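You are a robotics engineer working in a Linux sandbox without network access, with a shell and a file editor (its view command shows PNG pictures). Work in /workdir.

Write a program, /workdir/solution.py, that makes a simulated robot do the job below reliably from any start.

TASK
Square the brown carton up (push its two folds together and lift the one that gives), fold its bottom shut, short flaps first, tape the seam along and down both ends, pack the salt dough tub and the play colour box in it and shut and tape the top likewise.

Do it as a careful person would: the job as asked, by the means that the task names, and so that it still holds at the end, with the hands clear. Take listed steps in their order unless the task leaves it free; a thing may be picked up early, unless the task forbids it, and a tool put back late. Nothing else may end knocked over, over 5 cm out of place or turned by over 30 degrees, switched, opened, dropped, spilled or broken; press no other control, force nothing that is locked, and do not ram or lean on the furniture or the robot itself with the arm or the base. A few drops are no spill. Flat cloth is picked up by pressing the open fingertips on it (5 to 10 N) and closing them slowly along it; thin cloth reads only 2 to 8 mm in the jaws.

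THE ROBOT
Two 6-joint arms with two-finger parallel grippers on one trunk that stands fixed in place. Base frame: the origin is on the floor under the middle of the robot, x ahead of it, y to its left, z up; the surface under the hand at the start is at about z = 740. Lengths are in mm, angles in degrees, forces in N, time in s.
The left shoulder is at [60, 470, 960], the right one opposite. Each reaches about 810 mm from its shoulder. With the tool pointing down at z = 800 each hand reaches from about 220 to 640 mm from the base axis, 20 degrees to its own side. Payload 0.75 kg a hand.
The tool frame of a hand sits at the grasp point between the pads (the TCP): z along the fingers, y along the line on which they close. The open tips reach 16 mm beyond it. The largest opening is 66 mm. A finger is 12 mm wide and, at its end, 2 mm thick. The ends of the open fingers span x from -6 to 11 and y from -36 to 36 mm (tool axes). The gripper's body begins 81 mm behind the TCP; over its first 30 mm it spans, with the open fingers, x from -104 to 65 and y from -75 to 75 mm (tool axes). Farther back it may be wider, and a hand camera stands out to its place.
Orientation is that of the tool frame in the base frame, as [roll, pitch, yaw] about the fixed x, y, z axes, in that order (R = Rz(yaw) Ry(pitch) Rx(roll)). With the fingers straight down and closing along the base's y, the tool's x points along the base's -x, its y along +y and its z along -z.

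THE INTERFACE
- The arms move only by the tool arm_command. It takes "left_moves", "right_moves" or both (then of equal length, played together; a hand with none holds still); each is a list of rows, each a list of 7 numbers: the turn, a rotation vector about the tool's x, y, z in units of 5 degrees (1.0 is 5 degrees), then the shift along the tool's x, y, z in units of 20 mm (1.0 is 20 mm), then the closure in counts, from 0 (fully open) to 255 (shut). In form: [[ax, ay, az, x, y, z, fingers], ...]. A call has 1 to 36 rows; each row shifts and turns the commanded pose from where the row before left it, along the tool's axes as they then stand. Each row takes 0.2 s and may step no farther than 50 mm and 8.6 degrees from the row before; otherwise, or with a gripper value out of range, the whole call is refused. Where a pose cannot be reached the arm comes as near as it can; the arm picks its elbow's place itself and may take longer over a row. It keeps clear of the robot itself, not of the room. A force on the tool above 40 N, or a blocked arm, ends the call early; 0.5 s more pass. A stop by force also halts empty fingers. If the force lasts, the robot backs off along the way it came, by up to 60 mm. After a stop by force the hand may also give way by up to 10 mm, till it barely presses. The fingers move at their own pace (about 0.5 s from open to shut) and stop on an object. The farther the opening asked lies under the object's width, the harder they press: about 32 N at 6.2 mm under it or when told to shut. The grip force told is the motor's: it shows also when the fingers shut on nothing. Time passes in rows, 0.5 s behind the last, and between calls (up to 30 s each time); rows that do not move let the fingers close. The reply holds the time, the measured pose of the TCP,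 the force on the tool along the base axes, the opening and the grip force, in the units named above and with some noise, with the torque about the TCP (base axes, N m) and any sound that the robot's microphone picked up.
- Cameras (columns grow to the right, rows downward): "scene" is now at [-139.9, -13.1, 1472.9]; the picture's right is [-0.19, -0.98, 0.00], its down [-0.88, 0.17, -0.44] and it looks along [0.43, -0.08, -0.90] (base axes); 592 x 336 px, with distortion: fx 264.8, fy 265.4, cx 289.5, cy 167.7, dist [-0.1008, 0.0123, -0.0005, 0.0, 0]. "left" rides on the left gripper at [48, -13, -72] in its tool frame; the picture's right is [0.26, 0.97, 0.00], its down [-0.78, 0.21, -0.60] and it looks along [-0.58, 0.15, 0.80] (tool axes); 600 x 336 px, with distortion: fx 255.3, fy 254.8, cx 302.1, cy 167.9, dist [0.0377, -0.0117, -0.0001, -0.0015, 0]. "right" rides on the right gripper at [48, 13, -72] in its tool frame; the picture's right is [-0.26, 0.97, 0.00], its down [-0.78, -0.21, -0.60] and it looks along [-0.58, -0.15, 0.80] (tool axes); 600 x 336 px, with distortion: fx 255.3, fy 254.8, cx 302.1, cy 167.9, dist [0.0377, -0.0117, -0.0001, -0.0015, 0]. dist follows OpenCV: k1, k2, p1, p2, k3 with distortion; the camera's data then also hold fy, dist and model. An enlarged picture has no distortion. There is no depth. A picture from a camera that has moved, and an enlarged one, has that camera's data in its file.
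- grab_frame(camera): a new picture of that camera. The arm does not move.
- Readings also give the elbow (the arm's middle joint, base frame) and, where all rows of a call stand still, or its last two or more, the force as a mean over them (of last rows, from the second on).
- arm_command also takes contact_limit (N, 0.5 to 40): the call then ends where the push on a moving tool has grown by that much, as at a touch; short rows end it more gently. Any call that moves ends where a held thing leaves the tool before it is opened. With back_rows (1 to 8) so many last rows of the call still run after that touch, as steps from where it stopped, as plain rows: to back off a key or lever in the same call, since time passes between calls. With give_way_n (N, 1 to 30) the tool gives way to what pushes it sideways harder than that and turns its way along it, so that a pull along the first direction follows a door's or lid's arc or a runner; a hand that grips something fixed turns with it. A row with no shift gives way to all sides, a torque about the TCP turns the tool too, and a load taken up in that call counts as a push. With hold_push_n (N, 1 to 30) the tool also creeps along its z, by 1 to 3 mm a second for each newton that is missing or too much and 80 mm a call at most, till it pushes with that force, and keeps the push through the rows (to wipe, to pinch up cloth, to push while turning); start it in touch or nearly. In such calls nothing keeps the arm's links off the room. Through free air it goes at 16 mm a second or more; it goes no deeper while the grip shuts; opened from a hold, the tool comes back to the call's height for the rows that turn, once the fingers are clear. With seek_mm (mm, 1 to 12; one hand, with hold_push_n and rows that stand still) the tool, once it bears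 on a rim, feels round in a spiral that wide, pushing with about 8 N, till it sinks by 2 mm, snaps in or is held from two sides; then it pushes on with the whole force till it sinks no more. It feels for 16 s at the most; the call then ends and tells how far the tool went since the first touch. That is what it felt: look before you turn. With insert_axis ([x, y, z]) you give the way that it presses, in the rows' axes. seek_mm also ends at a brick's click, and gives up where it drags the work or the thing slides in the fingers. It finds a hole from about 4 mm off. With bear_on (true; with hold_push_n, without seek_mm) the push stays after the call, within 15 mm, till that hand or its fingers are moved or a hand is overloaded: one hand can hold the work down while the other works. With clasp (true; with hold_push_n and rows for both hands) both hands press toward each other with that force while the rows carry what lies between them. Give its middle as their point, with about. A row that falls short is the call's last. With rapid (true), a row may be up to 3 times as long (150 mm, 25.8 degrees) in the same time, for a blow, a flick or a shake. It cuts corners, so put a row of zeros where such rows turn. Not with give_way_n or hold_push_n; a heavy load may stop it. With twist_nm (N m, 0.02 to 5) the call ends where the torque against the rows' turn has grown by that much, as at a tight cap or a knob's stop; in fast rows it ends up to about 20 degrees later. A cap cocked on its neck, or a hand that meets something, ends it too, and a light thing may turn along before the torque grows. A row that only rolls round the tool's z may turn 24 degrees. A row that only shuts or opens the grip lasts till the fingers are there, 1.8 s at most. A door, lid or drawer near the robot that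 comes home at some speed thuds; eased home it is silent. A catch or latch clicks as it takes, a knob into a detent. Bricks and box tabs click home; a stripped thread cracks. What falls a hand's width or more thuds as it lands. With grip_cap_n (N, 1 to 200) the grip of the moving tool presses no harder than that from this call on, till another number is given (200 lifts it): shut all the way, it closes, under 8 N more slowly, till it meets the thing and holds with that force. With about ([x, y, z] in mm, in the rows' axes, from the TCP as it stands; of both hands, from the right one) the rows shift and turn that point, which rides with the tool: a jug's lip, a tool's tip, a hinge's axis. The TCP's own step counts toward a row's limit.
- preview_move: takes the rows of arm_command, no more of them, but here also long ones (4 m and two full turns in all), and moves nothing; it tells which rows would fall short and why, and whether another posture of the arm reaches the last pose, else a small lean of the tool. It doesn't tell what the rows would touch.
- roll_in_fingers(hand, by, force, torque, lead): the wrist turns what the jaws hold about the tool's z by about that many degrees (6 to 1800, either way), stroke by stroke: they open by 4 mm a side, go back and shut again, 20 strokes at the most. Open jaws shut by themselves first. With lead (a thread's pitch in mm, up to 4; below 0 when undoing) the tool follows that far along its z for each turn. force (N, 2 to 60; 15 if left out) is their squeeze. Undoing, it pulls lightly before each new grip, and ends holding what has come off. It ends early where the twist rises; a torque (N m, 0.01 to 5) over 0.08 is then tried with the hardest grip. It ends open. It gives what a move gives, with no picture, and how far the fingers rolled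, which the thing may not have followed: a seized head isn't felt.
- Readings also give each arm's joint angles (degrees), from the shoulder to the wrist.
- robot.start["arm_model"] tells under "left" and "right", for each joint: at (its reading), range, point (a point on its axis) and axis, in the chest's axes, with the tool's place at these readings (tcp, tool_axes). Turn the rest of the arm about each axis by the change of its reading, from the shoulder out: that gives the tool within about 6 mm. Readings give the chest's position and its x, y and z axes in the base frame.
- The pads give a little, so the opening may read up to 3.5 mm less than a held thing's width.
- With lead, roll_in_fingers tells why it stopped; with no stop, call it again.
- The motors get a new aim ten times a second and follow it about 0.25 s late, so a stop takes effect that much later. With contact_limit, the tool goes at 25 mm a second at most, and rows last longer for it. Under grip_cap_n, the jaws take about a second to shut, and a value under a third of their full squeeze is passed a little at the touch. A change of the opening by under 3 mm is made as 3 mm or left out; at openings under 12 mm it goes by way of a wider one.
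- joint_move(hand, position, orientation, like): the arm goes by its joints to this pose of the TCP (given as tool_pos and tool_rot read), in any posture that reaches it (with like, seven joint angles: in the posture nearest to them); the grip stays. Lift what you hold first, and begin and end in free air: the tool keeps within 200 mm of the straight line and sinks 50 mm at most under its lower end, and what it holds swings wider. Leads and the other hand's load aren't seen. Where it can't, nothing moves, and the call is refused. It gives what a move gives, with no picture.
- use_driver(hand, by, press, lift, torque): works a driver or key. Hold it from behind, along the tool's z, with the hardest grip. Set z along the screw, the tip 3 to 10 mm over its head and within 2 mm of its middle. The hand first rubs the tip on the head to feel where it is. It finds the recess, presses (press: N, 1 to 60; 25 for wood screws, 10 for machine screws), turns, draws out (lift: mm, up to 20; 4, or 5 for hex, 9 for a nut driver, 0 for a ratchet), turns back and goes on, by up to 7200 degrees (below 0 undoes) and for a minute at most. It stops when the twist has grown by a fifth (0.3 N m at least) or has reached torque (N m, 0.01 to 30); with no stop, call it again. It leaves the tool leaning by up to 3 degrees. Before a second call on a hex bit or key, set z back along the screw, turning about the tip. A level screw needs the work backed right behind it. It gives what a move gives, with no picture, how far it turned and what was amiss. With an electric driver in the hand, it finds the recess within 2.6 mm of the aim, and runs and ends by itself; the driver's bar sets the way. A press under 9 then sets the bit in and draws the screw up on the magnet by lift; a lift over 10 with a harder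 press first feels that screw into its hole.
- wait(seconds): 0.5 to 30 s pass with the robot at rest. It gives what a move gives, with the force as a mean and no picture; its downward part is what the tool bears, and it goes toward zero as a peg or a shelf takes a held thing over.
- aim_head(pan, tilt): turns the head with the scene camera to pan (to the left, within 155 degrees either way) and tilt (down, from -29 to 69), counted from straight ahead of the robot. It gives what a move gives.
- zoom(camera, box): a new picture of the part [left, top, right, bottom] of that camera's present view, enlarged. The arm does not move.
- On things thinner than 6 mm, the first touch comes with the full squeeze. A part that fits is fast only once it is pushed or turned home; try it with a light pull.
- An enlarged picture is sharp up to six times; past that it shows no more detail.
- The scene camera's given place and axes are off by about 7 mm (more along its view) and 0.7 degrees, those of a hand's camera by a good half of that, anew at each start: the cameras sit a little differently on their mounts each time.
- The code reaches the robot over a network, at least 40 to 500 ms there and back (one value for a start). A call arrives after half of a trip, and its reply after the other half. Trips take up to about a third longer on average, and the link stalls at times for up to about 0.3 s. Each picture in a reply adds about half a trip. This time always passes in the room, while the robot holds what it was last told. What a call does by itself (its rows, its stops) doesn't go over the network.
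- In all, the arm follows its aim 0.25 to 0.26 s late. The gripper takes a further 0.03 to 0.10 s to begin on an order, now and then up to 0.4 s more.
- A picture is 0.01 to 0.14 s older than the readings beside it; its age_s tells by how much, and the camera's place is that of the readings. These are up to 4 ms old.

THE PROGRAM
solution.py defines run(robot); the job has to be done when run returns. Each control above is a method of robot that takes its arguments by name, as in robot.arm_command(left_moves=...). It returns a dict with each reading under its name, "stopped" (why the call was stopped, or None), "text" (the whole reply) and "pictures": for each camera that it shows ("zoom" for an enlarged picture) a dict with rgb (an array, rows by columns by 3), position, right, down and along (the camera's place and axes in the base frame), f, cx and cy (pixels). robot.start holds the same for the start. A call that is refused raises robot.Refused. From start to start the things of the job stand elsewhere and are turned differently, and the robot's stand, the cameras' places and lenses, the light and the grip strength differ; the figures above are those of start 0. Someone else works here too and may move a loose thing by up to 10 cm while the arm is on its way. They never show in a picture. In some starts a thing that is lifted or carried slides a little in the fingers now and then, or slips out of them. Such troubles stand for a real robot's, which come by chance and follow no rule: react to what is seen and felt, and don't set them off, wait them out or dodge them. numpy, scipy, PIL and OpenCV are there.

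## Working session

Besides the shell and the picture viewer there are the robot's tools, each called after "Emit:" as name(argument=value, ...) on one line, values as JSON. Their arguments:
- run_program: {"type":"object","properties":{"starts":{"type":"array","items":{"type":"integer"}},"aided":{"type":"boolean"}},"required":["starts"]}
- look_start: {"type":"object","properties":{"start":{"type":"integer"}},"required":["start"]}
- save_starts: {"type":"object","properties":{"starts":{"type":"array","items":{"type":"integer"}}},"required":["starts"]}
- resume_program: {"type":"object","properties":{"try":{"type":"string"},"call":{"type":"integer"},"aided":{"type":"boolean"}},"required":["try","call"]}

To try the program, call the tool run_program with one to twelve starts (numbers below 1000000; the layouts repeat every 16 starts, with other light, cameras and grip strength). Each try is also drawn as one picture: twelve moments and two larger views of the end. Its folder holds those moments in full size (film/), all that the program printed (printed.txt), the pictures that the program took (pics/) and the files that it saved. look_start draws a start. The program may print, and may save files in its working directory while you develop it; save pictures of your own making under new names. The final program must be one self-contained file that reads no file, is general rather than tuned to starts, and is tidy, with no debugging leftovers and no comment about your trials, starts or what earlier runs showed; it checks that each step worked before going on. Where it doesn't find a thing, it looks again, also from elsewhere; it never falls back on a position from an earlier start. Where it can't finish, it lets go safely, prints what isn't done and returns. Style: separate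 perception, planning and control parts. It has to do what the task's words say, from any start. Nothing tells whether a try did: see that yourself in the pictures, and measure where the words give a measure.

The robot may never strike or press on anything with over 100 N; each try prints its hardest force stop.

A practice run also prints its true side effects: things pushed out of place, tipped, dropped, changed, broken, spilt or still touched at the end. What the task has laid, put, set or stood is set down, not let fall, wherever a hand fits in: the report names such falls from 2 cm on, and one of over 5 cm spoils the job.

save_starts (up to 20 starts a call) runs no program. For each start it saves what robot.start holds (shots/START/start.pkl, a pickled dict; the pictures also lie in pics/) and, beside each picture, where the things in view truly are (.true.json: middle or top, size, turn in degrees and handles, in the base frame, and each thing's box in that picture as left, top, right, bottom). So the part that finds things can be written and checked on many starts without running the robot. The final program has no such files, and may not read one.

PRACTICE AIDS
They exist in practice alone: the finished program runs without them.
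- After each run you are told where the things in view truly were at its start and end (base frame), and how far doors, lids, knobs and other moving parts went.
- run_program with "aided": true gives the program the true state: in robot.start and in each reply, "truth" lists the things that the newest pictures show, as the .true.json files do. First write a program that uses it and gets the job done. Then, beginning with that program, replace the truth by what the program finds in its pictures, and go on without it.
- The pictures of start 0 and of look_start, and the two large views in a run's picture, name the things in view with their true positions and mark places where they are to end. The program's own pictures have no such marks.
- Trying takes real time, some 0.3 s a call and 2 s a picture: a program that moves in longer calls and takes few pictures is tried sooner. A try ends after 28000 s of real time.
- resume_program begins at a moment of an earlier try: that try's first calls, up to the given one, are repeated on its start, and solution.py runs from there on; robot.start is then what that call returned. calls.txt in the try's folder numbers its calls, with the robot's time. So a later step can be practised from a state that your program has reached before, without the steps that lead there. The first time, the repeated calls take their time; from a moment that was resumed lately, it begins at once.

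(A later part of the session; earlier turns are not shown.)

```bash
cd /workdir; cat src/e_sight.py
```

```text
# ======================================================================== perception: colours and outlines

PALETTE = {'table': (0, 0), 'grey': (0.13, -0.08), 'card': (0.36, -0.47), 'roll': (0.56, -0.92),
           'yellow': (0.22, -0.98), 'red': (1.2, -0.25), 'purple': (0.52, 0.57), 'blue': (-0.63, 0.55)}
ZONES = {'left': block((220, -100, TABLE), (700, 480, TABLE)), 'middle': block((180, -440, TABLE), (740, 220, TABLE)),
         'right': block((220, -760, TABLE), (720, -180, TABLE))}
BEHIND = block((480, -340, TABLE), (800, 120, TABLE + 60))


def tint(rgb):
    """Red and blue against green, and brightness, all as logarithms."""
    light = np.log(np.asarray(rgb, np.float32) + 4)
    return np.stack([light[..., 0] - light[..., 1], light[..., 2] - light[..., 1], light.max(-1)], -1)


def tints(view, table):
    """The tint of each pixel against that of the table."""
    return tint(cv2.GaussianBlur(view.rgb.astype(np.float32), (0, 0), 0.9)) - table


def table_tint(views):
    """The tint of the table top, which is the bluest of what fills much of it."""
    grid = np.stack(np.meshgrid(np.arange(290, 500, 6), np.arange(-450, 450, 6), TABLE), -1).reshape(-1, 3)
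    samples = []
    for view in views:
        pixels = view.project(grid).round().astype(int)
        pixels = pixels[(pixels >= 0).all(1) & (pixels < view.size).all(1)]
        samples.append(tint(cv2.blur(view.rgb, (3, 3))[pixels[:, 1], pixels[:, 0]]))
    samples = np.vstack(samples)
    samples = samples[samples[:, 2] > np.percentile(samples[:, 2], 90) - 0.45]
    blueness = samples[:, 1] - samples[:, 0]
    return np.median(samples[blueness > np.percentile(blueness, 85) - 0.1], axis=0)


class Evidence:
    """For each pixel of a view, how far it speaks for (1) or against (-1) a thing of some colours being there."""

    def __init__(self, view, table, colours, neutral=()):
        seen = tints(view, table)
        distance = {name: np.hypot(seen[..., 0] - u, seen[..., 1] - v) for name, (u, v) in PALETTE.items()}
        nearest = lambda names: np.min([distance[name] for name in names], axis=0)
        own, other = nearest(colours), nearest([name for name in PALETTE if name not in colours])
        self.view, self.weights = view, np.clip(2 * (other - own) / (other + own), -1, 1)
        self.weights[(seen[..., 2] < -0.55) & (nearest(('grey', 'table')) < np.minimum(own, 0.25))] = 0
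        if neutral:
            self.weights[nearest(neutral) <= np.minimum(own, other)] = 0

    def outline(self, solids):
        """The weights round the solids' outline, and a mask of the outline within them."""
        corners = [self.view.project(solid) for solid in solids]
        low = np.clip(np.floor(np.vstack(corners).min(0)), 0, self.view.size - 1).astype(int)
        high = np.clip(np.ceil(np.vstack(corners).max(0)), 0, self.view.size - 1).astype(int) + 1
        window = self.weights[low[1]:high[1], low[0]:high[0]]
        mask = np.zeros(window.shape, np.uint8)
        for points in corners:
            hull = cv2.convexHull(np.clip((points - low) * 16, -1e5, 1e5).round().astype(np.int32))
            cv2.fillConvexPoly(mask, hull, 1, cv2.LINE_8, 4)
        return window, mask.view(bool)

    def score(self, solids):
        window, mask = self.outline(solids)
        return float(window[mask].sum())

    def share(self, solids):
        """The shares of the solids' outline that speak for and against them."""
        window, mask = self.outline(solids)
        inside = window[mask] if mask.any() else np.zeros(1)
        return float((inside > 0.2).mean()), float((inside < -0.2).mean())

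    def fill_print(self, size, near=None):
        """Take no notice of specks of other colours, up to this size in mm."""
        point = self.view.at_height(self.view.size / 2, TABLE)[0] if near is None else near
        distance = (point - self.view.pose.p) @ self.view.pose.R[:, 2]
        width = 2 * int(size * self.view.focal[0] / np.clip(distance, 90, 1000) / 2) + 3
        self.weights = cv2.morphologyEx(self.weights, cv2.MORPH_CLOSE,
                                        cv2.getStructuringElement(cv2.MORPH_ELLIPSE, (width, width)))

    def overrule(self, solids, weight):
        window, mask = self.outline(solids)
        window[mask] = weight

    def discount(self, backdrop):
        """Take no notice of the colour where an earlier view from the same place showed it already."""
        mapping = backdrop.view.matrix() @ backdrop.view.pose.R.T @ self.view.pose.R @ np.linalg.inv(self.view.matrix())
        before = cv2.warpPerspective(cv2.dilate(backdrop.weights, np.ones((3, 3))), mapping, self.weights.shape[::-1],
                                     flags=cv2.WARP_INVERSE_MAP | cv2.INTER_LINEAR, borderValue=-1)
        self.weights[(before > -0.2) & (self.weights > 0)] = 0

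    def blobs(self, z, least_area):
        """Where the patches of the colour lie, if they are at height z and as large as that (in mm2)."""
        count, _, stats, centres = cv2.connectedComponentsWithStats((self.weights > 0.3).astype(np.uint8))
        places = self.view.at_height(centres[1:], z) if count > 1 else np.zeros((0, 3))
        areas = stats[1:, cv2.CC_STAT_AREA] * (np.linalg.norm(places - self.view.pose.p, axis=1) / self.view.focal[0]) ** 2
        return places[areas > least_area]


def best_fit(score, starts, steps, rounds=2):
    """The values near the best of the starts that score the highest."""
    values, steps = np.array(max(starts, key=score), float), np.asarray(steps, float)
    for size in 0.4 ** np.arange(rounds):
        simplex = np.vstack([np.zeros(len(steps)), np.eye(len(steps))]) * size
        values = values + steps * minimize(
            lambda change: -score(values + steps * change), simplex[0], method='Nelder-Mead',
            options=dict(initial_simplex=simplex - size / 3, xatol=0.02, fatol=1e9, adaptive=len(steps) > 3)).x
    return values


def locate(thing, view, table, near=None):
    """The likeliest place of a thing on the table in one view, and whether it truly shows there."""
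    evidence = Evidence(view, table, thing.colours)
    if thing.printed:
        evidence.fill_print(22, near and near(0, 0, BOX_SIZE[2]))
    count = 3 if thing.symmetry else 2
    marks = lambda values: placed(upright(*values), thing.marks)
    if near is None:
        starts = [(*(place - about_z(yaw) @ thing.anchor)[:2], yaw)[:count]
                  for place in evidence.blobs(TABLE + thing.anchor[2], 800) if 150 < place[0] < 750
                  for yaw in (np.arange(-0.5, 0.5, 1 / 24) * thing.symmetry if thing.symmetry else [0])]
    else:
        starts = [(*near.p[:2], heading(near))[:count]]
    if not starts:
        return None, False
    values = best_fit(lambda values: evidence.score(marks(values)), starts, [12, 12, 8][:count], rounds=3)
    shown, against = evidence.share(marks(values))
    return upright(*values), shown > 0.45 and against < 0.22


def held_gun(view, table, tool, hold):
    """The tool's pose in the frame of the gun that it holds, starting from a guess; None if no gun shows there."""
    red, whole = Evidence(view, table, ['red']), Evidence(view, table, ['red', 'roll', 'card'])
    changed = lambda values: hold.turned(values[0] * Y, GUN_HANDLE) + values[1] * X
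    parts = lambda values, solids: placed(tool * changed(values).inverse(), solids)
    score = lambda values: red.score(parts(values, GUN_RED)) + whole.score(parts(values, GUN_RED + GUN_ROLL + GUN_TAPE))
    values = best_fit(score, list(product(range(-20, 21, 5), range(-45, 16, 10))), (6, 10), 3)
    shown, against = whole.share(parts(values, GUN_ROLL + GUN_TAPE))
    return changed(values) if shown > 0.6 and against < 0.15 else None


def lid_place(view, table, carton):
    """The shut carton's place, made exact across its length by its seam or the tape on that, and by its lid's long edges."""
    seen = np.dstack([tints(view, table), Evidence(view, table, ['card', 'roll']).weights])
    along, edge = np.arange(-94, 95, 3.0), HALF_SIZE[1]

    def score(place):
        def line(across):
            points = np.stack(np.broadcast_arrays(along, across, LID - 1), -1) @ place.R.T + place.p
            return cv2.remap(seen, view.project(points)[None].astype(np.float32), None, cv2.INTER_LINEAR)[0]
        beside = np.minimum(line(-3), line(3))
        steps = [(2 * (beside - line(0))[:, 2], beside), ((line(edge - 3) - line(edge + 2))[:, 2], line(edge - 3)),
                 ((line(3 - edge) - line(-2 - edge))[:, 3] / 5, line(3 - edge))]
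        steps += [((line(21.5 * side) - line(26.5 * side))[:, :2] @ (0.5, -1), line(26.5 * side)) for side in (-1, 1)]
        return sum(np.clip(step, 0, 0.4) @ (card[:, 3] > 0) for step, card in steps)
    return max((carton * upright(0, across, yaw, 0) for across in np.arange(-12, 12.1, 1) for yaw in np.arange(-7, 7.1, 0.5)), key=score)


class TableMap:
    """Where things other than the job's own stand on the table, where its near edge is and where the leaflets begin."""

    CELL, CORNER, SHAPE = 4.0, vec(100, -760), (175, 350)

    def __init__(self, views, table, own_solids):
        grid = np.moveaxis(np.indices(self.SHAPE), 0, -1) * self.CELL + self.CORNER
        taken = np.ones(self.SHAPE, np.uint8)
        for view in views:
            seen = tints(view, table)
            own = np.zeros(seen.shape[:2], np.uint8)
            for solid in own_solids:
                cv2.fillConvexPoly(own, cv2.convexHull(view.project(solid).round().astype(np.int32)), 1)
            bare = (np.hypot(seen[..., 0], seen[..., 1]) < 0.075) & (seen[..., 2] > -0.85)
            bare |= cv2.dilate(own, np.ones((13, 13), np.uint8)) > 0
            pixels = view.project(np.dstack([grid, np.full(self.SHAPE, TABLE)])).round().astype(int)
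            shown = (pixels >= 0).all(-1) & (pixels < view.size).all(-1)
            taken[shown] = ~bare[pixels[shown, 1], pixels[shown, 0]]
        taken = cv2.morphologyEx(taken, cv2.MORPH_OPEN, np.ones((3, 3), np.uint8))
        x, y = grid[:, 0, 0], grid[0, :, 1]
        self.edge = float(np.percentile(x[np.argmin(taken[:, abs(y) < 300], axis=0)], 70))
        taken[x < self.edge + 16] = 0
        boards = cv2.morphologyEx(cv2.morphologyEx(taken, cv2.MORPH_CLOSE, np.ones((5, 5), np.uint8)), cv2.MORPH_OPEN,
                                  np.ones((20, 40), np.uint8)) * (x[:, None] > 440)
        self.taken, self.back_line = taken, np.where(boards.any(0), x[np.argmax(boards, axis=0)], x[-1])

    def cells(self, points):
        index = np.round((np.asarray(points)[..., :2] - self.CORNER) / self.CELL).astype(int)
        return np.clip(index, 0, np.array(self.SHAPE) - 1)

    def back(self, low, high):
        """The nearest x at which a leaflet begins between two values of y."""
        first, last = self.cells([(0, low), (0, high)])[:, 1]
        return float(self.back_line[first:last + 1].min())


# ======================================================================== perception: looking

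class Eyes:
    """Takes pictures and finds the job's things in them."""

    def __init__(self, rig):
        self.rig, self.calibration, self.tints = rig, Calibration(), {}
        self.overview = self.backdrop = None

    def shot(self, camera, box=None):
        """The camera's name, its picture as the robot tells it, and the told joint angles of its arm."""
        if box is None:
            picture = self.rig.call('grab_frame', camera=camera)['pictures'][camera]
        else:
            picture = self.rig.call('zoom', camera=camera, box=[int(v) for v in box])['pictures']['zoom']
        arm = self.rig.arms.get(camera)
        return camera, View(picture), arm and arm.measured_joints() - arm.zero

    def corrected(self, shot):
        camera, view, q = shot
        view = copy(view)
        view.pose = self.calibration.camera(camera, view.pose, q)
        return view

    def calibrate(self, shots):
        """Learn the joints' zeros, the cameras' places and the colour of the light. False if too little was seen."""
        sightings = self.calibration.fit(shots)
        for camera in ('scene', *HANDS):
            chosen = [i for i, shot in enumerate(shots) if shot[0] == camera]
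            if sightings[chosen].sum() < 100:
                return False
            self.tints[camera] = table_tint([self.corrected(shots[i]) for i in chosen])
        self.overview = self.view('scene')
        return True

    def view(self, camera):
        return self.corrected(self.shot(camera))

    def zoom(self, solids, margin=12):
        """An enlarged view from the head that takes in these solids."""
        pixels, size = self.overview.project(np.vstack(solids)), self.overview.size
        scale = np.clip(((np.ptp(pixels, axis=0) + 2 * margin) / size).max(), 1 / 6, 1)
        low = np.clip((pixels.min(0) + pixels.max(0) - size * scale) / 2, 0, size * (1 - scale))
        return self.corrected(self.shot('scene', [*low, *(low + size * scale)]))

    def find(self, thing, camera='scene', near=None):
        """Where a thing stands on the table; None if this camera does not show it."""
        table = self.tints[camera]
        if camera != 'scene':
            place, shows = locate(thing, self.view(camera), table, near)
            return place if shows else None
        for zone in [None] * (near is not None) + sorted(ZONES, key=lambda name: name != thing.zone):
            place = locate(thing, self.zoom([ZONES[zone]], 0), table)[0] if zone else near
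            if place is not None:
                place, shows = locate(thing, self.zoom(placed(place, thing.body)), table, place)
                if shows:
                    return place
        return None

    def fit(self, shape, starts, steps, colours=('card',), neutral=()):
        """The values of a shape that fit the head's view the best; None if the shape does not show."""
        view = self.zoom([solid for start in starts for solid in shape(*start)], 22)
        evidence = Evidence(view, self.tints['scene'], colours, neutral)
        evidence.discount(self.backdrop)
        values = best_fit(lambda values: evidence.score(shape(*values)), starts, steps, rounds=3)
        shown, against = evidence.share(shape(*values))
        return values if shown > 0.45 and against < 0.12 else None

    def tube(self, near):
        """The place of the lying carton and the angle that its walls are raised by."""
        shape = lambda x, y, yaw, angle: placed(upright(x, y, yaw), lying_tube(np.clip(angle, 0, 135)))
        starts = [(near.p[0], near.p[1] + dy, heading(near), angle) for dy in range(-60, 61, 20) for angle in range(2, 120, 11)]
        values = self.fit(shape, starts, (12, 12, 6, 10))
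        return (None, None) if values is None else (upright(*values[:3]), np.clip(values[3], 0, 135))

    def carton(self, near, upper, lower):
        """The place of the standing carton's middle, with its upper and lower flaps at these angles."""
        place = lambda x, y, yaw: upright(x, y, yaw, TABLE + (LID if lower == SHUT_END else RIM))
        starts = [(near.p[0] + dx, near.p[1] + dy, heading(near) + yaw, 0)
                  for dx, dy, yaw in product((-25, 0, 25), (-25, 0, 25), range(-90, 90, 15))]
        values = self.fit(lambda x, y, yaw, skew: placed(place(x, y, yaw), carton_parts(upper, lower, np.clip(skew, -14, 14))),
                          starts, (12, 12, 6, 4), ('card', 'roll'), ('yellow', 'purple'))
        return None if values is None else place(*values[:2], 112 + wrap(values[2] - 112, 180))

    def shut_carton(self, near, lower):
        """The place of the standing carton whose upper end is shut; the place given, if that does not show."""
        carton = self.carton(near, SHUT_END, lower) or near
        return lid_place(self.zoom(placed(carton, [block(HALF_SIZE * (-1, -1, 1), HALF_SIZE)]), 16), self.tints['scene'], carton)

    def taped(self, carton, ends=True):
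        """Whether tape shows, against the card on both sides, all along the seam on top and down the near end."""
        view = self.zoom(placed(carton, [block(HALF_SIZE * (-1, -1, 0), HALF_SIZE)]), 12)
        seen = cv2.blur(tints(view, self.tints['scene']), (7, 7))[..., :2]
        tint_at = lambda *point: seen[tuple(np.clip(view.project(carton(*point)[None])[0], 0, view.size - 1).astype(int)[::-1])]
        places = [(along, LID, 0.15) for along in range(-80, 81, 20)] + [(HALF_SIZE[0], 24, 0.045)] * ends
        return all(np.linalg.norm(tint_at(along, 0, z) - tint_at(along, across, z)) > contrast
                   for along, z, contrast in places for across in (-48, 48))

    def inside(self, thing, carton):
        """Whether the tub or the box shows within the open carton."""
        mouth = placed(carton, [block((-LENGTH / 2, -WIDTH / 2, RIM), (LENGTH / 2, WIDTH / 2, RIM))])
        return Evidence(self.zoom(mouth), self.tints['scene'], thing.colours).share(mouth)[0] > 0.012

    def gun_hold(self, tool, guess):
        """The pose of the tool in the frame of the gun that hangs from it."""
        return held_gun(self.zoom(placed(tool * guess.inverse(), GUN_RED + GUN_TAPE), 22), self.tints['scene'], tool, guess)

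    def note_backdrop(self, table_map):
        """Remember where the leaflets behind the work are printed in the carton's colour."""
        self.backdrop = Evidence(self.zoom([BEHIND], 0), self.tints['scene'], ['card'])
        self.backdrop.overrule([block((0, -900, TABLE), (table_map.back(-250, 0) + 4, 900, TABLE))], -1)

    def table_map(self, places):
        own = [solid for thing, place in places.items() for solid in placed(place, thing.body)]
        views = [self.view('scene')] + [self.zoom([ZONES[zone]], 0) for zone in ('middle', 'left')]
        return TableMap(views, self.tints['scene'], own)
```

```bash
cd /workdir; cat src/g_plan.py
```

```text
# ======================================================================== planning

PLATFORM_EDGE, PLATFORM_TOP = 176.0, 833.0
LEAFLET_SLOPE, CLUTTER_TOP = 0.51, TABLE + 78
HOVER = 85 * Z
REST = {'left': at((330, 340, 990), DOWN), 'right': at((330, -400, 990), DOWN)}
ASIDE = vec(-25, -25, 110, 0, 90, -25)
VIEWPOINTS = np.array([[58, 36, 53, -15, 72, 104], [82, 14, 98, -47, 54, 130], [82, 27, 110, -108, 77, -96],
                       [80, 2, 123, -72, 74, -7], [53, 31, 50, -18, 98, 13], [21, -12, 127, 55, 46, -30],
                       [25, 7, 133, 115, 46, -23], [33, 7, 125, 98, 25, -59]], float)


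def posture(hand, q):
    """The tool's pose at joint angles given for the right arm, mirrored for the left."""
    return forward(hand, q * MIRROR[hand])[0]


def stance(yaw, tilt):
    """Fingers down, closing across the direction yaw, their tips ahead of the wrist along it by tilt."""
    return about_z(yaw) @ about_y(-tilt) @ DOWN


def hand_corners(opening):
    """The corners of the gripper's rail, of its two cameras and of the fingers' bulges, in the tool frame."""
    half = opening / 2 + 23
    return np.vstack([block((-28, -76, -100), (25, 76, -69)), block((-110, -25, -132), (-62, 25, -97)),
                      block((38, -25, -90), (62, 25, -68)), block((-18, -half, -29), (18, half, -20))])


def footprint(solids):
    """Points all round the footprint of some solids, and within it."""
    hull = cv2.convexHull(np.vstack(solids)[:, :2].astype(np.float32))[:, 0].astype(float)
    rim = np.vstack([np.linspace(a, b, int(np.linalg.norm(b - a) / 12) + 1, endpoint=False)
                     for a, b in zip(hull, np.roll(hull, 1, axis=0))])
    return np.vstack([rim, 0.4 * rim[::2] + 0.6 * rim.mean(0)])


class Room:
    """The free space over the table, with some of the job's things, and perhaps the open carton, standing on it."""

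    def __init__(self, table_map, places, carton=None):
        self.map, self.edge, self.carton = table_map, table_map.edge, carton
        solids = [solid for thing, place in places.items() for solid in placed(place, thing.body)]
        taken = table_map.taken.copy()
        for solid in solids + ([] if carton is None else placed(carton, [block(-HALF_SIZE, HALF_SIZE)])):
            cv2.fillConvexPoly(taken, cv2.convexHull(table_map.cells(solid)[:, ::-1].astype(np.int32)), 1)
        self.distance = table_map.CELL * (cv2.distanceTransform(1 - taken, cv2.DIST_L2, 5)
                                          - cv2.distanceTransform(taken, cv2.DIST_L2, 5))

    def gap(self, points):
        """How far points on the table lie from what stands there."""
        cells = self.map.cells(points)
        return self.distance[cells[..., 0], cells[..., 1]]

    def clearance(self, points):
        """How near the nearest of these points in the air comes to the table, the platform, a leaflet or a thing."""
        x, _, z = points.T
        leaflet = self.map.back_line[self.map.cells(points)[:, 1]] + LEAFLET_SLOPE * (z - TABLE) - x
        gaps = [z - TABLE, np.maximum(x - PLATFORM_EDGE, z - PLATFORM_TOP), leaflet, np.maximum(self.gap(points), z - CLUTTER_TOP)]
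        if self.carton is not None:
            beside = (abs((points - self.carton.p) @ self.carton.R) - HALF_SIZE)[:, :2].max(1)
            gaps.append(np.maximum(beside, z - TABLE - LID - RIM) - 8)
        return np.min(gaps)

    def ease(self, hand, poses, opening=66):
        """How comfortably a hand takes these poses; below zero it cannot."""
        margins = [25.0]
        for pose in poses:
            margins += [1.5 * (joint_margin(hand, pose) - 6), self.clearance(placed(pose, [hand_corners(opening)])[0])]
        return min(margins)


class Bite:
    """Where the fingertips take the tub or the box: how far ahead of its middle, how high, and at which tilts."""

    def __init__(self, ahead, height, tilts):
        self.ahead, self.height, self.tilts = ahead, height, tilts

    def grip(self, place, yaw, tilt):
        return at(place.p + about_z(yaw) @ vec(self.ahead, 0, self.height), stance(yaw, tilt))

    def at_tilt(self, tilt):
        return Bite(self.ahead, self.height, [tilt])


PARKING = {TUB: Bite(0, 42, (0, 20, -20, 35)), BOX: Bite(0, 27, (0, 20, -20, 35))}
PACKING = {TUB: Bite(0, 44, [20]), BOX: Bite(20, 34, [22])}


def grips(thing, place, bite):
    """The tool poses that take the tub or the box from above."""
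    yaws = range(0, 360, 20) if thing is TUB else heading(place) + vec(0, 180)
    return [(tilt, bite.grip(place, yaw, tilt)) for tilt in bite.tilts for yaw in yaws]


def best_grip(room, hand, thing, place, bite):
    """The ease, tilt and tool pose of the best grip of this hand on a thing."""
    def merit(grip):
        tilt, pose = grip
        ease = room.ease(hand, [pose, pose + HOVER])
        return ease - 0.2 * abs(tilt) - (0.03 * abs(inverse(hand, pose)[5]) if ease > 0 else 0)
    tilt, pose = max(grips(thing, place, bite), key=merit)
    return room.ease(hand, [pose, pose + HOVER]), tilt, pose


def stowing(carton, thing):
    """The left hand's pose that sets the tub or the box on the carton's floor; it leans the tub, to keep clear of the flaps."""
    along, across, yaw, lean = (58, -20, 18, 16) if thing is TUB else (-10, -12, 0, 0)
    place, bite = carton * upright(along, across, yaw, 2 * BOARD - LID), PACKING[thing]
    return bite.grip(place, heading(place) - 90, bite.tilts[0]).turned(place.R @ Y * -lean, place(-TUB_RADIUS, 0, 0))


class Stations:
    """Where the carton is squared up, where it is folded and taped, and where it is packed."""

    def __init__(self, room, gun):
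        beside_gun = np.vstack(placed(gun, GUN.body))[:, 1].max() + 310
        y = np.clip(beside_gun, -80, 15)
        self.squaring = upright(min(400, room.map.back(y - 240, y + 100) - 135), y)
        self.taping = upright(min(max(350, room.edge + 88), room.map.back(-250, 0) - 172), -115, 135)
        self.packing = upright(min(self.taping.p[0] - 5, room.map.back(-70, 130) - 168), 30, 90)

    def spare(self, points):
        """How far points on the table lie from where the carton and the hands will work."""
        x, y = np.moveaxis(points[..., :2] - self.squaring.p[:2], -1, 0)
        return np.minimum.reduce([y - 185, np.maximum(y - 255, abs(x) - 30),
                                  np.maximum(y - 215, np.maximum(-x, x - 110)), points[..., 1] - self.packing.p[1] - 120])


def parking_margin(room, stations, thing, place):
    outline = footprint(placed(place, thing.body))
    return min(room.gap(outline).min() - 8, stations.spare(outline).min(), outline[:, 0].min() - room.edge - 4)


def spots(room, stations, thing, place, midway=False):
    """Places to set a thing down, the best first: out of the way, or midway within both hands' reach."""
    grid = np.stack(np.meshgrid(np.arange(240, 560, 10.0), np.arange(-60, 370, 10.0)), -1).reshape(-1, 2)
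    ranked = []
    for yaw in ([0] if thing is TUB else [0, 45, 90, 135]):
        outline = grid[:, None] + footprint(placed(upright(0, 0, yaw), thing.body))
        margin = np.minimum(room.gap(outline).min(1) - 8, outline[..., 0].min(1) - room.edge - 4)
        if midway:
            merit = np.minimum(margin, 15) - 0.15 * np.hypot(grid[:, 0] - 300, 2 * grid[:, 1])
        else:
            merit = (np.minimum(np.minimum(margin, stations.spare(outline).min(1)), 20)
                     - 0.02 * np.linalg.norm(grid - place.p[:2], axis=1) - 0.04 * abs(grid[:, 0] - 350))
        ranked += [(merit[i], *grid[i], yaw) for i in np.flatnonzero(margin > 0)]
    return [upright(*entry[1:]) for entry in sorted(ranked, reverse=True)[:60]]


def carrying_height(room, thing, start, end):
    """Just off the table where the way is free, else over all that stands on it."""
    way = np.linspace(start.p, end.p, 30)
    reach = np.linalg.norm(footprint(thing.body), axis=1).max()
    return 18.0 if room.gap(way).min() > reach + 12 else CLUTTER_TOP - TABLE + 10


def sliding_route(room, start, goal):
    """Poses of the flat carton on its way to a goal, each nudged clear of what stands near."""
    centre = FLAT_CARTON.anchor * (1, 1, 0)
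    turning = wrap(heading(goal) - heading(start))
    count = int(max(np.linalg.norm(goal(centre) - start(centre)) / 25, abs(turning) / 6)) + 2
    nudges = np.array([(dx, dy, 0) for dx, dy in product(range(-60, 61, 6), repeat=2)], float)
    route, last = [], np.zeros(3)
    for share in np.arange(1, count + 1) / count:
        pose = at(start(centre) + (goal(centre) - start(centre)) * share, start.R @ about_z(turning * share), centre)
        gaps = room.gap(footprint(placed(pose, FLAT_CARTON.body)) + nudges[:, None, :2]).min(1)
        merit = np.minimum(gaps, 14) - 0.1 * np.linalg.norm(nudges, axis=1) - 0.1 * np.linalg.norm(nudges - last, axis=1)
        last = nudges[np.argmax(merit)]
        route.append(pose + last)
    return route + [goal]


def sliding_grips(room, route):
    """The hands' poses on the flat carton, in its frame, that serve along a whole route: both hands', or the right one's."""
    def best(hand, y, yaws):
        def ease(grip):
            return room.ease(hand, [pose * grip + lift for pose in route[::2] + route[-1:] for lift in (0 * Z, 50 * Z)])
        grip = max((at((0, y, 9), stance(yaw, tilt)) for yaw in yaws for tilt in (0, 15, 28, 40)),
                   key=lambda grip: ease(grip) - 20 * grip.R[2, 2])
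        return grip if ease(grip) > 0 else None
    both = {'left': best('left', 50, range(-105, -10, 15)), 'right': best('right', -190, range(15, 110, 15))}
    if all(both.values()):
        return both
    alone = best('right', -70, range(-20, 100, 15))
    if alone is None:
        raise Failed('the flat carton lies out of reach')
    return {'right': alone}


SQUEEZE = ((8, 6), (14, 6), (14, 10), (14, 14), (14, 18), (14, 22), (20, 19), (30, 13), (45, 8.5), (60, 7), (75, 6), (87, 5.5))


def raised(angle):
    """How the top of the lying carton has moved, in its frame, when the side walls stand at angle."""
    return WIDTH * vec(0, -cosd(angle), sind(angle))


def fold_prop(place, y, z, angle):
    """The shut left hand at the lying carton's left fold, leaning away from walls that stand at angle."""
    return at(place(0, y, z), place.R @ turn((-np.interp(angle, (30, 75), (36, 45)), 0, 0)) @ DOWN)


def fold_lifter(place, angle, height, out, rise):
    """The open right hand with its outer fingertip at the right fold, which it meets at height while that lies flat."""
    below = BOARD + raised(2)[2] - height + np.interp(angle, (15, 45, 75), (0, 3, 5))
    point = vec(0, -LENGTH / 2 - 1 - 2.5 * sind(angle) - out, BOARD - below + rise) + raised(angle)
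    return at(place(point), place.R @ turn((12, 0, 0)) @ stance(0, np.interp(angle, (30, 80), (0, 20))), OUTER)


def top_presser(place, angle, rise):
    """The open right hand with its inner fingertip on top of the lying carton."""
    yaw, lean, pitch = (np.interp(angle, (87, 100, 125), values) for values in ((0, 0, 30), (3, -6, -6), (20, 25, 35)))
    R = place.R @ about_z(yaw) @ turn((lean, 0, 0)) @ stance(0, pitch)
    return at(place(vec(-6, -38, 2 * BOARD + rise) + raised(angle)), R, INNER)


def flap_pinch():
    """The right hand's pose on the long flap at -y of the standing carton, in the carton's frame."""
    return at((-15, -WIDTH / 2 - BOARD / 2, HEIGHT / 2 + 39), about_y(-25) @ DOWN)


def as_standing(place):
    """The frame that the squared, lying carton has when it stands, its end toward the robot being the upper one."""
    return place * Pose((0, 0, WIDTH / 2 + BOARD), np.column_stack([Y, -Z, -X]))


def raising_route(place, goal):
    """Poses of the carton as it is turned up about its far edge and drawn in toward a goal."""
    lying, edge = as_standing(place), place(RIM, 0, 0)
    route = [lying.turned(place.R @ Y * angle, edge) + place.R @ vec(-back, -0.9 * angle, 3 + 0.1 * angle)
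             for angle, back in ((15, 30), (30, 77), (50, 150), (70, 192), (90, 235))]
    return route + [goal + 12 * Z]


def leaning(carton, along, across, closing):
    """Fingers down with the wrist leaning toward the carton's +x by along and its +y by across; closing is in its axes."""
    return carton.R @ frame(-vec(np.tan(np.radians(along)), np.tan(np.radians(across)), 1), closing)


def short_flap(side, angle, reach, across):
    """Where a fingertip bears on the short flap at the carton's +x or -x end, and the way that it pushes."""
    normal = vec(side * cosd(angle), 0, sind(angle))
    hinge = vec(side * LENGTH / 2, across, HEIGHT / 2 - 3)
    return hinge + reach * vec(-side * sind(angle), 0, cosd(angle)) + (4.2 + 0.8 * cosd(angle)) * normal, -normal


def short_flap_pinch(carton, side, angle, reach):
    """A hand astride the short flap at the carton's +x or -x end, its fingertips that far from the crease."""
    R = about_y(-side * angle) @ frame(-Z, X)
    return carton * at(vec(side * (LENGTH + BOARD) / 2, 0, HEIGHT / 2 - 3) - reach * R[:, 2], R)


def dragging_hand(carton, station):
    """The hand and the end to draw the open carton by: if it can be reached the near end, where the weight lies."""
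    places = carton, upright(*station.p[:2], heading(station), carton.p[2])
    reached = min(joint_margin('left', short_flap_pinch(place, 1, 0, reach)) for place in places for reach in (40, 80)) > 2
    return ('left', 1) if reached else ('right', -1)


def long_flap(side, angle, reach, along):
    """Where a fingertip bears on the long flap at the carton's +y or -y side, and the way that it pushes."""
    normal = vec(0, side * cosd(angle), sind(angle))
    hinge = vec(along, side * WIDTH / 2, HEIGHT / 2 + 1)
    return hinge + reach * vec(0, -side * sind(angle), cosd(angle)) + 5.5 * normal, -normal


def flap_holder(carton, angle, reach):
    """The open left hand with its outer finger on the long flap at -y; once that is shut, the inner one is on the other."""
    return at(carton(long_flap(-1, angle, reach, 66)[0]), leaning(carton, 30, 0, -Y), INNER * (0, 1, 1))


GUN_HANG, GUN_TURNING = 43, vec(400, -420, 1040)
WALL = HALF_SIZE[0] + ROLLER_RADIUS


def gun_grip(place, zero):
    """The right hand's pose on the lying gun's handle, as square to it as the wrist's range allows."""
    poses = [at(place(GUN_HANDLE + GUN_MIDDLE * Z), place.R @ about_z(180 + off) @ DOWN)
             for off in sorted(range(-16, 17), key=abs)]
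    for pose in poses:
        joints = [inverse('right', pose + lift) for lift in (0 * Z, HOVER)]
        if all(q is not None and abs(q[5] - zero[5]) < JOINT_HIGH[5] - 3 and abs(q[5]) < 178 for q in joints):
            return pose
    raise Failed('the tape gun lies out of reach')


def gun_hold(hang):
    """The tool's pose in the gun's frame when the gun hangs down from the fingers by this angle."""
    return at(GUN_HANDLE, about_y(-hang) @ about_z(180) @ DOWN)


def gun_raised(grip, angle, held=GUN_HANDLE):
    """The hand's pose when it has raised the gun's handle by angle, the gun's toe staying on the table."""
    lying = grip * gun_hold(0).inverse()
    return at(lying.turned(lying.R @ Y * angle, lying(GUN_TOE))(held), grip.R)


def gun_shown(carton):
    """The hand's pose that shows the hanging gun to the head, turned the way that it will tape."""
    return at(GUN_TURNING, about_z(heading(carton) - 90) @ DOWN)


def gun_turning(start, end):
    """Poses between two with the fingers down, the wrist turning the way round that its range allows."""
    first, last = (inverse('right', pose) for pose in (start, end))
    return [at(start(TIP) + (end(TIP) - start(TIP)) * share, forward('right', first + (last - first) * share)[0].R)
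            for share in np.linspace(0, 1, 7)[1:]]


def taping_gun(carton, along, height, lean):
    """The gun's pose with its roller over the seam, its handle leaning ahead by lean."""
    return at(carton(along, 0, height), carton.R @ about_y(lean) @ np.column_stack([-Z, -X, Y]), ROLLER)


def side_holder(carton):
    """The shut left hand on the long flap at -y, leaning out of the gun's way."""
    return at(carton(0, -52, LID + 3), leaning(carton, 26, -42, X))


WRIST = np.vstack([block((-35, -35, z), (35, 35, z + 25)) for z in (-240, -190, -140)])
BARE, SHALLOW = 30.0, 80.0


class Clasp:
    """How both hands hold the carton by its end walls: the point midway between them, their tilt, roll, opening and force."""

    def __init__(self, middle, tilt=26.0, roll=0.0, opening=66.0, force=8.0):
        self.middle, self.tilt, self.roll, self.opening, self.force = middle, tilt, roll, opening, force

    def pose(self, hand, out=0.0):
        """The hand with its fingertips on its end wall, or that far out from it."""
        side = 1 if hand == 'left' else -1
        R = about_y(side * self.tilt) @ about_z(90 + side * (90 + self.roll)) @ DOWN
        tips = block((-3.5, -self.opening / 2 - 2, 0), (8.5, self.opening / 2 + 2, 0)) @ R.T
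        return self.middle * at(side * (HALF_SIZE[0] + out - (side * (tips - 2.5 * R[:, 0]))[:, 0].min()) * X, R, TIP + 2.5 * X)


def between(corners, step, spin):
    """Poses through some corners, no farther apart than a step and a spin."""
    poses = corners[:1]
    for one, other in zip(corners, corners[1:]):
        count = np.ceil(max(np.linalg.norm(other.p - one.p) / step, np.linalg.norm(rotvec(one.R.T @ other.R)) / spin))
        poses += [one.toward(other, share) for share in np.arange(1, count + 1) / max(count, 1)]
    return poses


def shifting_route(carton, station):
    """Clasps that take the carton, standing on its head, to a station: moving only along its length, and turning."""
    corners = [carton + (4 - BARE) * Z]
    goal = Pose((*station.p[:2], corners[0].p[2]), station.R)
    aside = goal.inverse()(corners[0].p)[1]
    if abs(aside) > 12 and abs(wrap(heading(carton) - heading(goal))) < 20:
        corners.append(Pose(corners[0].p, about_z(100 if heading(goal) > 112 else 120)))
    crossing = sind(heading(corners[-1]) - heading(goal))
    if abs(crossing) > 0.25:
        corners.append(corners[-1] - corners[-1].R @ X * aside / crossing)
    corners += [Pose(corners[-1].p, goal.R), goal]
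    return [Clasp(place) for place in between(corners, 25, 9)]


def flipping_route(carton, height):
    """Clasps that lift the carton off its head, turn it over about its long axis at a height, and stand it on its bottom."""
    clasp = lambda z, tilt, roll: Clasp(Pose((*carton.p[:2], TABLE + z), carton.R), tilt, roll, opening=14, force=12)
    return ([clasp(RIM - BARE + rise, SHALLOW, 90) for rise in (0, 14)] + [clasp(height - 10, 86, 90)]
            + [clasp(height, 90, roll) for roll in np.linspace(90, 270, 7)]
            + [clasp(height - 15, 85, 270)] + [clasp(LID + BARE + rise, SHALLOW, 270) for rise in (18, 6, -3)])


def flipping_ease(room, carton, height):
    """How far the hands stay from everything, and from their joints' limits, while they turn the carton over."""
    poses = [(hand, clasp.pose(hand, out)) for clasp in flipping_route(carton, height) for hand in HANDS for out in (0, 25)]
    return min(min(room.ease(hand, [pose], 14), room.clearance(placed(pose, [WRIST])[0])) for hand, pose in poses)


def flipping_place(room, packing):
    """Where, and how high, the carton is best turned over: low, and near the packing station."""
    options = [(packing - shift * Y, height) for shift in range(0, 161, 16) for height in (140, 170, 200)]
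    return max(options, key=lambda option: min(flipping_ease(room, *option), 14) + 0.03 * option[0].p[1] - 0.05 * option[1])
```

```bash
cd /workdir; cat src/b_control.py src/z_run.py
```

```text
# ======================================================================== control

OPEN, SHUT = 0, 255
RESTING_FORCE, SINKING_FORCE = vec(0, 0, -1.7), 4.5


def closure(opening):
    return int(SHUT * (1 - opening / 66))


class Load:
    """What a hand carries: its weight, and in the tool frame its centre of mass and the point at which it bears on the work."""

    def __init__(self, weight=0.0, centre=(0, 0, 0), point=(0, 0, 0)):
        self.weight, self.centre, self.point = weight * Z, vec(*centre), vec(*point)

    def wrench(self, R, push):
        """The force and the twist that the tool must exert to carry the load and make it push."""
        return push + self.weight, (np.cross(R @ self.point, push) + np.cross(R @ self.centre, self.weight)) / 1000


class Arm:
    """What the program knows of one arm: its aim, its command and the play in its joints."""

    load = Load()

    def __init__(self, hand, reading):
        self.hand, self.zero = hand, np.zeros(6)
        self.read(reading)
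        self.closure, self.push = OPEN if self.opening > 60 else SHUT, np.zeros(3)
        self.rebase()

    def read(self, reading):
        get = lambda name: np.array(reading[f'{self.hand}_{name}'], float)
        told = Pose(get('tool_pos'), Rotation.from_euler('xyz', get('tool_rot'), degrees=True).as_matrix())
        self.force, self.opening = get('wrist_force'), float(get('opening'))
        self.q = get('joint angles')[[0, 1, 3, 4, 5, 6]] * MIRROR[self.hand] + self.zero
        self.pose = forward(self.hand, self.q)[0] * self.told(self.q).inverse() * told

    def told(self, q):
        """The pose that the motors tell, and must be told, when the joints truly stand at q."""
        return forward(self.hand, q - self.zero)[0]

    def yielding(self, q):
        return yielding(self.hand, q, *self.load.wrench(forward(self.hand, q)[0].R, self.push))

    def felt_command(self):
        """Where the command must stand, to judge by the measured pose and the motors' force."""
        q = self.measured_joints()
        return self.told(q + yielding(self.hand, q, RESTING_FORCE - self.force)[0])

    def measured_joints(self):
        q = inverse(self.hand, self.pose, self.q)
        return self.q if q is None else q

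    def rebase(self, command=None):
        """Aim at the measured pose, after the robot has set its command by itself."""
        self.aim, self.q_aim, self.trim = self.pose, self.measured_joints(), np.zeros(6)
        self.command, self.unsure = command or self.felt_command(), command is None
        lead, friction = self.yielding(self.q_aim)
        q = inverse(self.hand, self.command, self.q_aim)
        self.play = np.zeros(6) if q is None else np.clip(wrap(q + self.zero - self.q_aim - lead) / friction, -1, 1)

    def row_to(self, aim):
        """One row that brings the tool to aim, allowing for load and friction in the joints."""
        q = inverse(self.hand, within_reach(self.hand, aim), self.q_aim)
        self.play = np.clip(self.play + wrap(q - self.q_aim) / 0.15, -1, 1)
        self.aim, self.q_aim = aim, q
        lead, friction = self.yielding(q)
        return self.row(self.told(q + lead + friction * self.play + self.trim))

    def row(self, command):
        """The row that takes the command there, or as far that way as a row may go."""
        step = self.command.inverse() * command
        shift, spin = step.p, rotvec(step.R)
        shift = shift * min(1, 49.5 / max(np.linalg.norm(shift), 1e-9))
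        spin = spin * min(1, 8.5 / max(np.linalg.norm(spin), 1e-9))
        self.command = self.command * Pose(shift, turn(spin))
        return [*map(float, spin / 5), *map(float, shift / 20), int(self.closure)]

    def point(self, local=TIP):
        return self.pose(local)


class Rig:
    """The robot's two arms and its cameras."""

    def __init__(self, robot):
        self.robot = robot
        self.arms = {hand: Arm(hand, robot.start) for hand in HANDS}
        self.left, self.right = self.arms['left'], self.arms['right']
        self.reply = self.readings = robot.start
        self.heard = ''

    def call(self, name, **arguments):
        self.reply = getattr(self.robot, name)(**arguments)
        self.heard += self.reply['text'].partition('heard:')[2].partition('\n')[0]
        if 'left_tool_pos' in self.reply:
            self.readings = self.reply
            for arm in self.arms.values():
                arm.read(self.reply)
        return self.reply

    def set_zeros(self, calibration):
        for hand, arm in self.arms.items():
            arm.zero = calibration.joints(hand)
            arm.read(self.readings)
            arm.rebase(arm.command)

    def swing(self, arm, pose):
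        """Go to a pose by the joints, through free air."""
        q = inverse(arm.hand, within_reach(arm.hand, pose))
        command = arm.told(q + arm.yielding(q)[0])
        self.call('joint_move', hand=arm.hand, position=command.p.tolist(),
                  orientation=Rotation.from_matrix(command.R).as_euler('xyz', degrees=True).tolist(),
                  like=np.insert(q * MIRROR[arm.hand], 2, 0).tolist())
        if self.reply['stopped']:
            self.recover(arm)
            raise Stopped('a swing was stopped')
        arm.rebase(command)

    def move(self, paths, step=30.0, spin=6.0, ease=True, **options):
        """Lead one arm or both through lists of poses, in step with each other."""
        paths = {arm: [path] if isinstance(path, Pose) else list(path) for arm, path in paths.items()}
        legs = max(len(path) for path in paths.values())
        last = {arm: arm.aim for arm in paths}
        moments = []
        for leg in range(legs):
            goal = {arm: path[min(leg, len(path) - 1)] for arm, path in paths.items()}
            length = max(max(np.linalg.norm(goal[arm].p - last[arm].p) / step,
                             np.linalg.norm(rotvec(last[arm].R.T @ goal[arm].R)) / spin) for arm in paths)
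            count = max(1, int(np.ceil(length - 1e-6)))
            shares = list(np.arange(1, count + 1) / count)
            if ease and leg == legs - 1 and length * step / count > 12:
                shares.insert(-1, 1 - 0.2 / count)
            moments += [{arm: last[arm].toward(goal[arm], share) for arm in paths} for share in shares]
            last = goal
        for first in range(0, len(moments), 36):
            self.play(moments[first:first + 36], **options)

    def travel(self, goals, **options):
        """Go straight to far poses, each wrist turning the way round that its joints allow."""
        paths = {}
        for arm, goal in goals.items():
            q = inverse(arm.hand, within_reach(arm.hand, goal))
            paths[arm] = [at(arm.aim(TIP) + (goal(TIP) - arm.aim(TIP)) * share,
                             forward(arm.hand, arm.q_aim + (q - arm.q_aim) * share)[0].R) for share in (1 / 3, 2 / 3, 1)]
        self.move(paths, **options)

    def play(self, moments, **options):
        """Send one call's worth of aims."""
        rows = {f'{arm.hand}_moves': [arm.row_to(moment[arm]) for moment in moments] for arm in moments[0]}
        reply = self.call('arm_command', **rows, **options)
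        if reply['stopped']:
            self.recover(*moments[0])
            raise Stopped(reply['stopped'])
        for arm in moments[0]:
            if f'{arm.hand} hand out of reach' in reply['text']:
                arm.rebase()

    def recover(self, *moved):
        """Take up the commands again after a stop. A hand that was only holding something down presses again."""
        others_reset = "row's line" not in self.reply['stopped']
        for arm in self.arms.values():
            aim = arm.aim
            if arm in moved or others_reset:
                arm.rebase()
            if arm not in moved and others_reset and arm.push.any():
                self.call('arm_command', **{f'{arm.hand}_moves': [arm.row_to(aim) for _ in range(2)]})

    def resync(self, arm):
        """In free air, tell the arm its command anew if a stop has left that uncertain."""
        if arm.unsure:
            self.swing(arm, arm.aim)

    def settle(self, *arms, within=1.5, tries=3):
        """Trim the joints till the tool rests where it is aimed."""
        for _ in range(tries):
            off = [arm for arm in arms if np.linalg.norm(arm.point() - arm.aim(TIP)) > within]
            if not off:
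                break
            for arm in off:
                error = wrap(arm.q_aim - arm.measured_joints())
                wrong = np.abs(error) > 0.07
                back = wrong & (error * arm.play < 0)
                arm.trim += np.where(wrong, error, 0)
                arm.play = np.where(back, np.sign(error) * 0.7, arm.play)
            self.play([{arm: arm.aim for arm in off}])

    def grip(self, arm, closure, **options):
        arm.closure = closure
        self.call('arm_command', **{f'{arm.hand}_moves': [[0, 0, 0, 0, 0, 0, int(closure)]]}, **options)
        return arm.opening

    def press(self, arm, push):
        """Stand still and exert this force."""
        arm.push = np.array(push, float)
        self.move({arm: [arm.aim, arm.aim]})

    def touch(self, arm, depth, force=3.5):
        """Sink straight down, by depth at the most, till the tool meets something. True if it did."""
        friction_to_come = max(0.0, SINKING_FORCE - arm.push[2] - arm.force[2])
        rows = [arm.row(arm.command - 4 * Z) for _ in range(int(np.ceil(depth / 4)))]
        stopped = self.call('arm_command', **{f'{arm.hand}_moves': rows}, contact_limit=force + friction_to_come)['stopped']
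        if not stopped:
            arm.rebase(arm.command)
        elif "row's line" in stopped:
            arm.rebase(arm.command + (arm.felt_command().p - arm.command.p) * Z)
        else:
            arm.rebase()
        arm.unsure = True
        return bool(stopped)


def run(robot):
    job = Job(robot)
    steps = job.steps()
    for done, (_, step) in enumerate(steps):
        try:
            step()
        except (Failed, robot.Refused) as trouble:
            job.give_up()
            print(f'Stopped: {trouble}. Not done: ' + '; '.join(name for name, _ in steps[done:]) + '.')
            return
    print('The carton is packed, and taped at the bottom and the top.')
```

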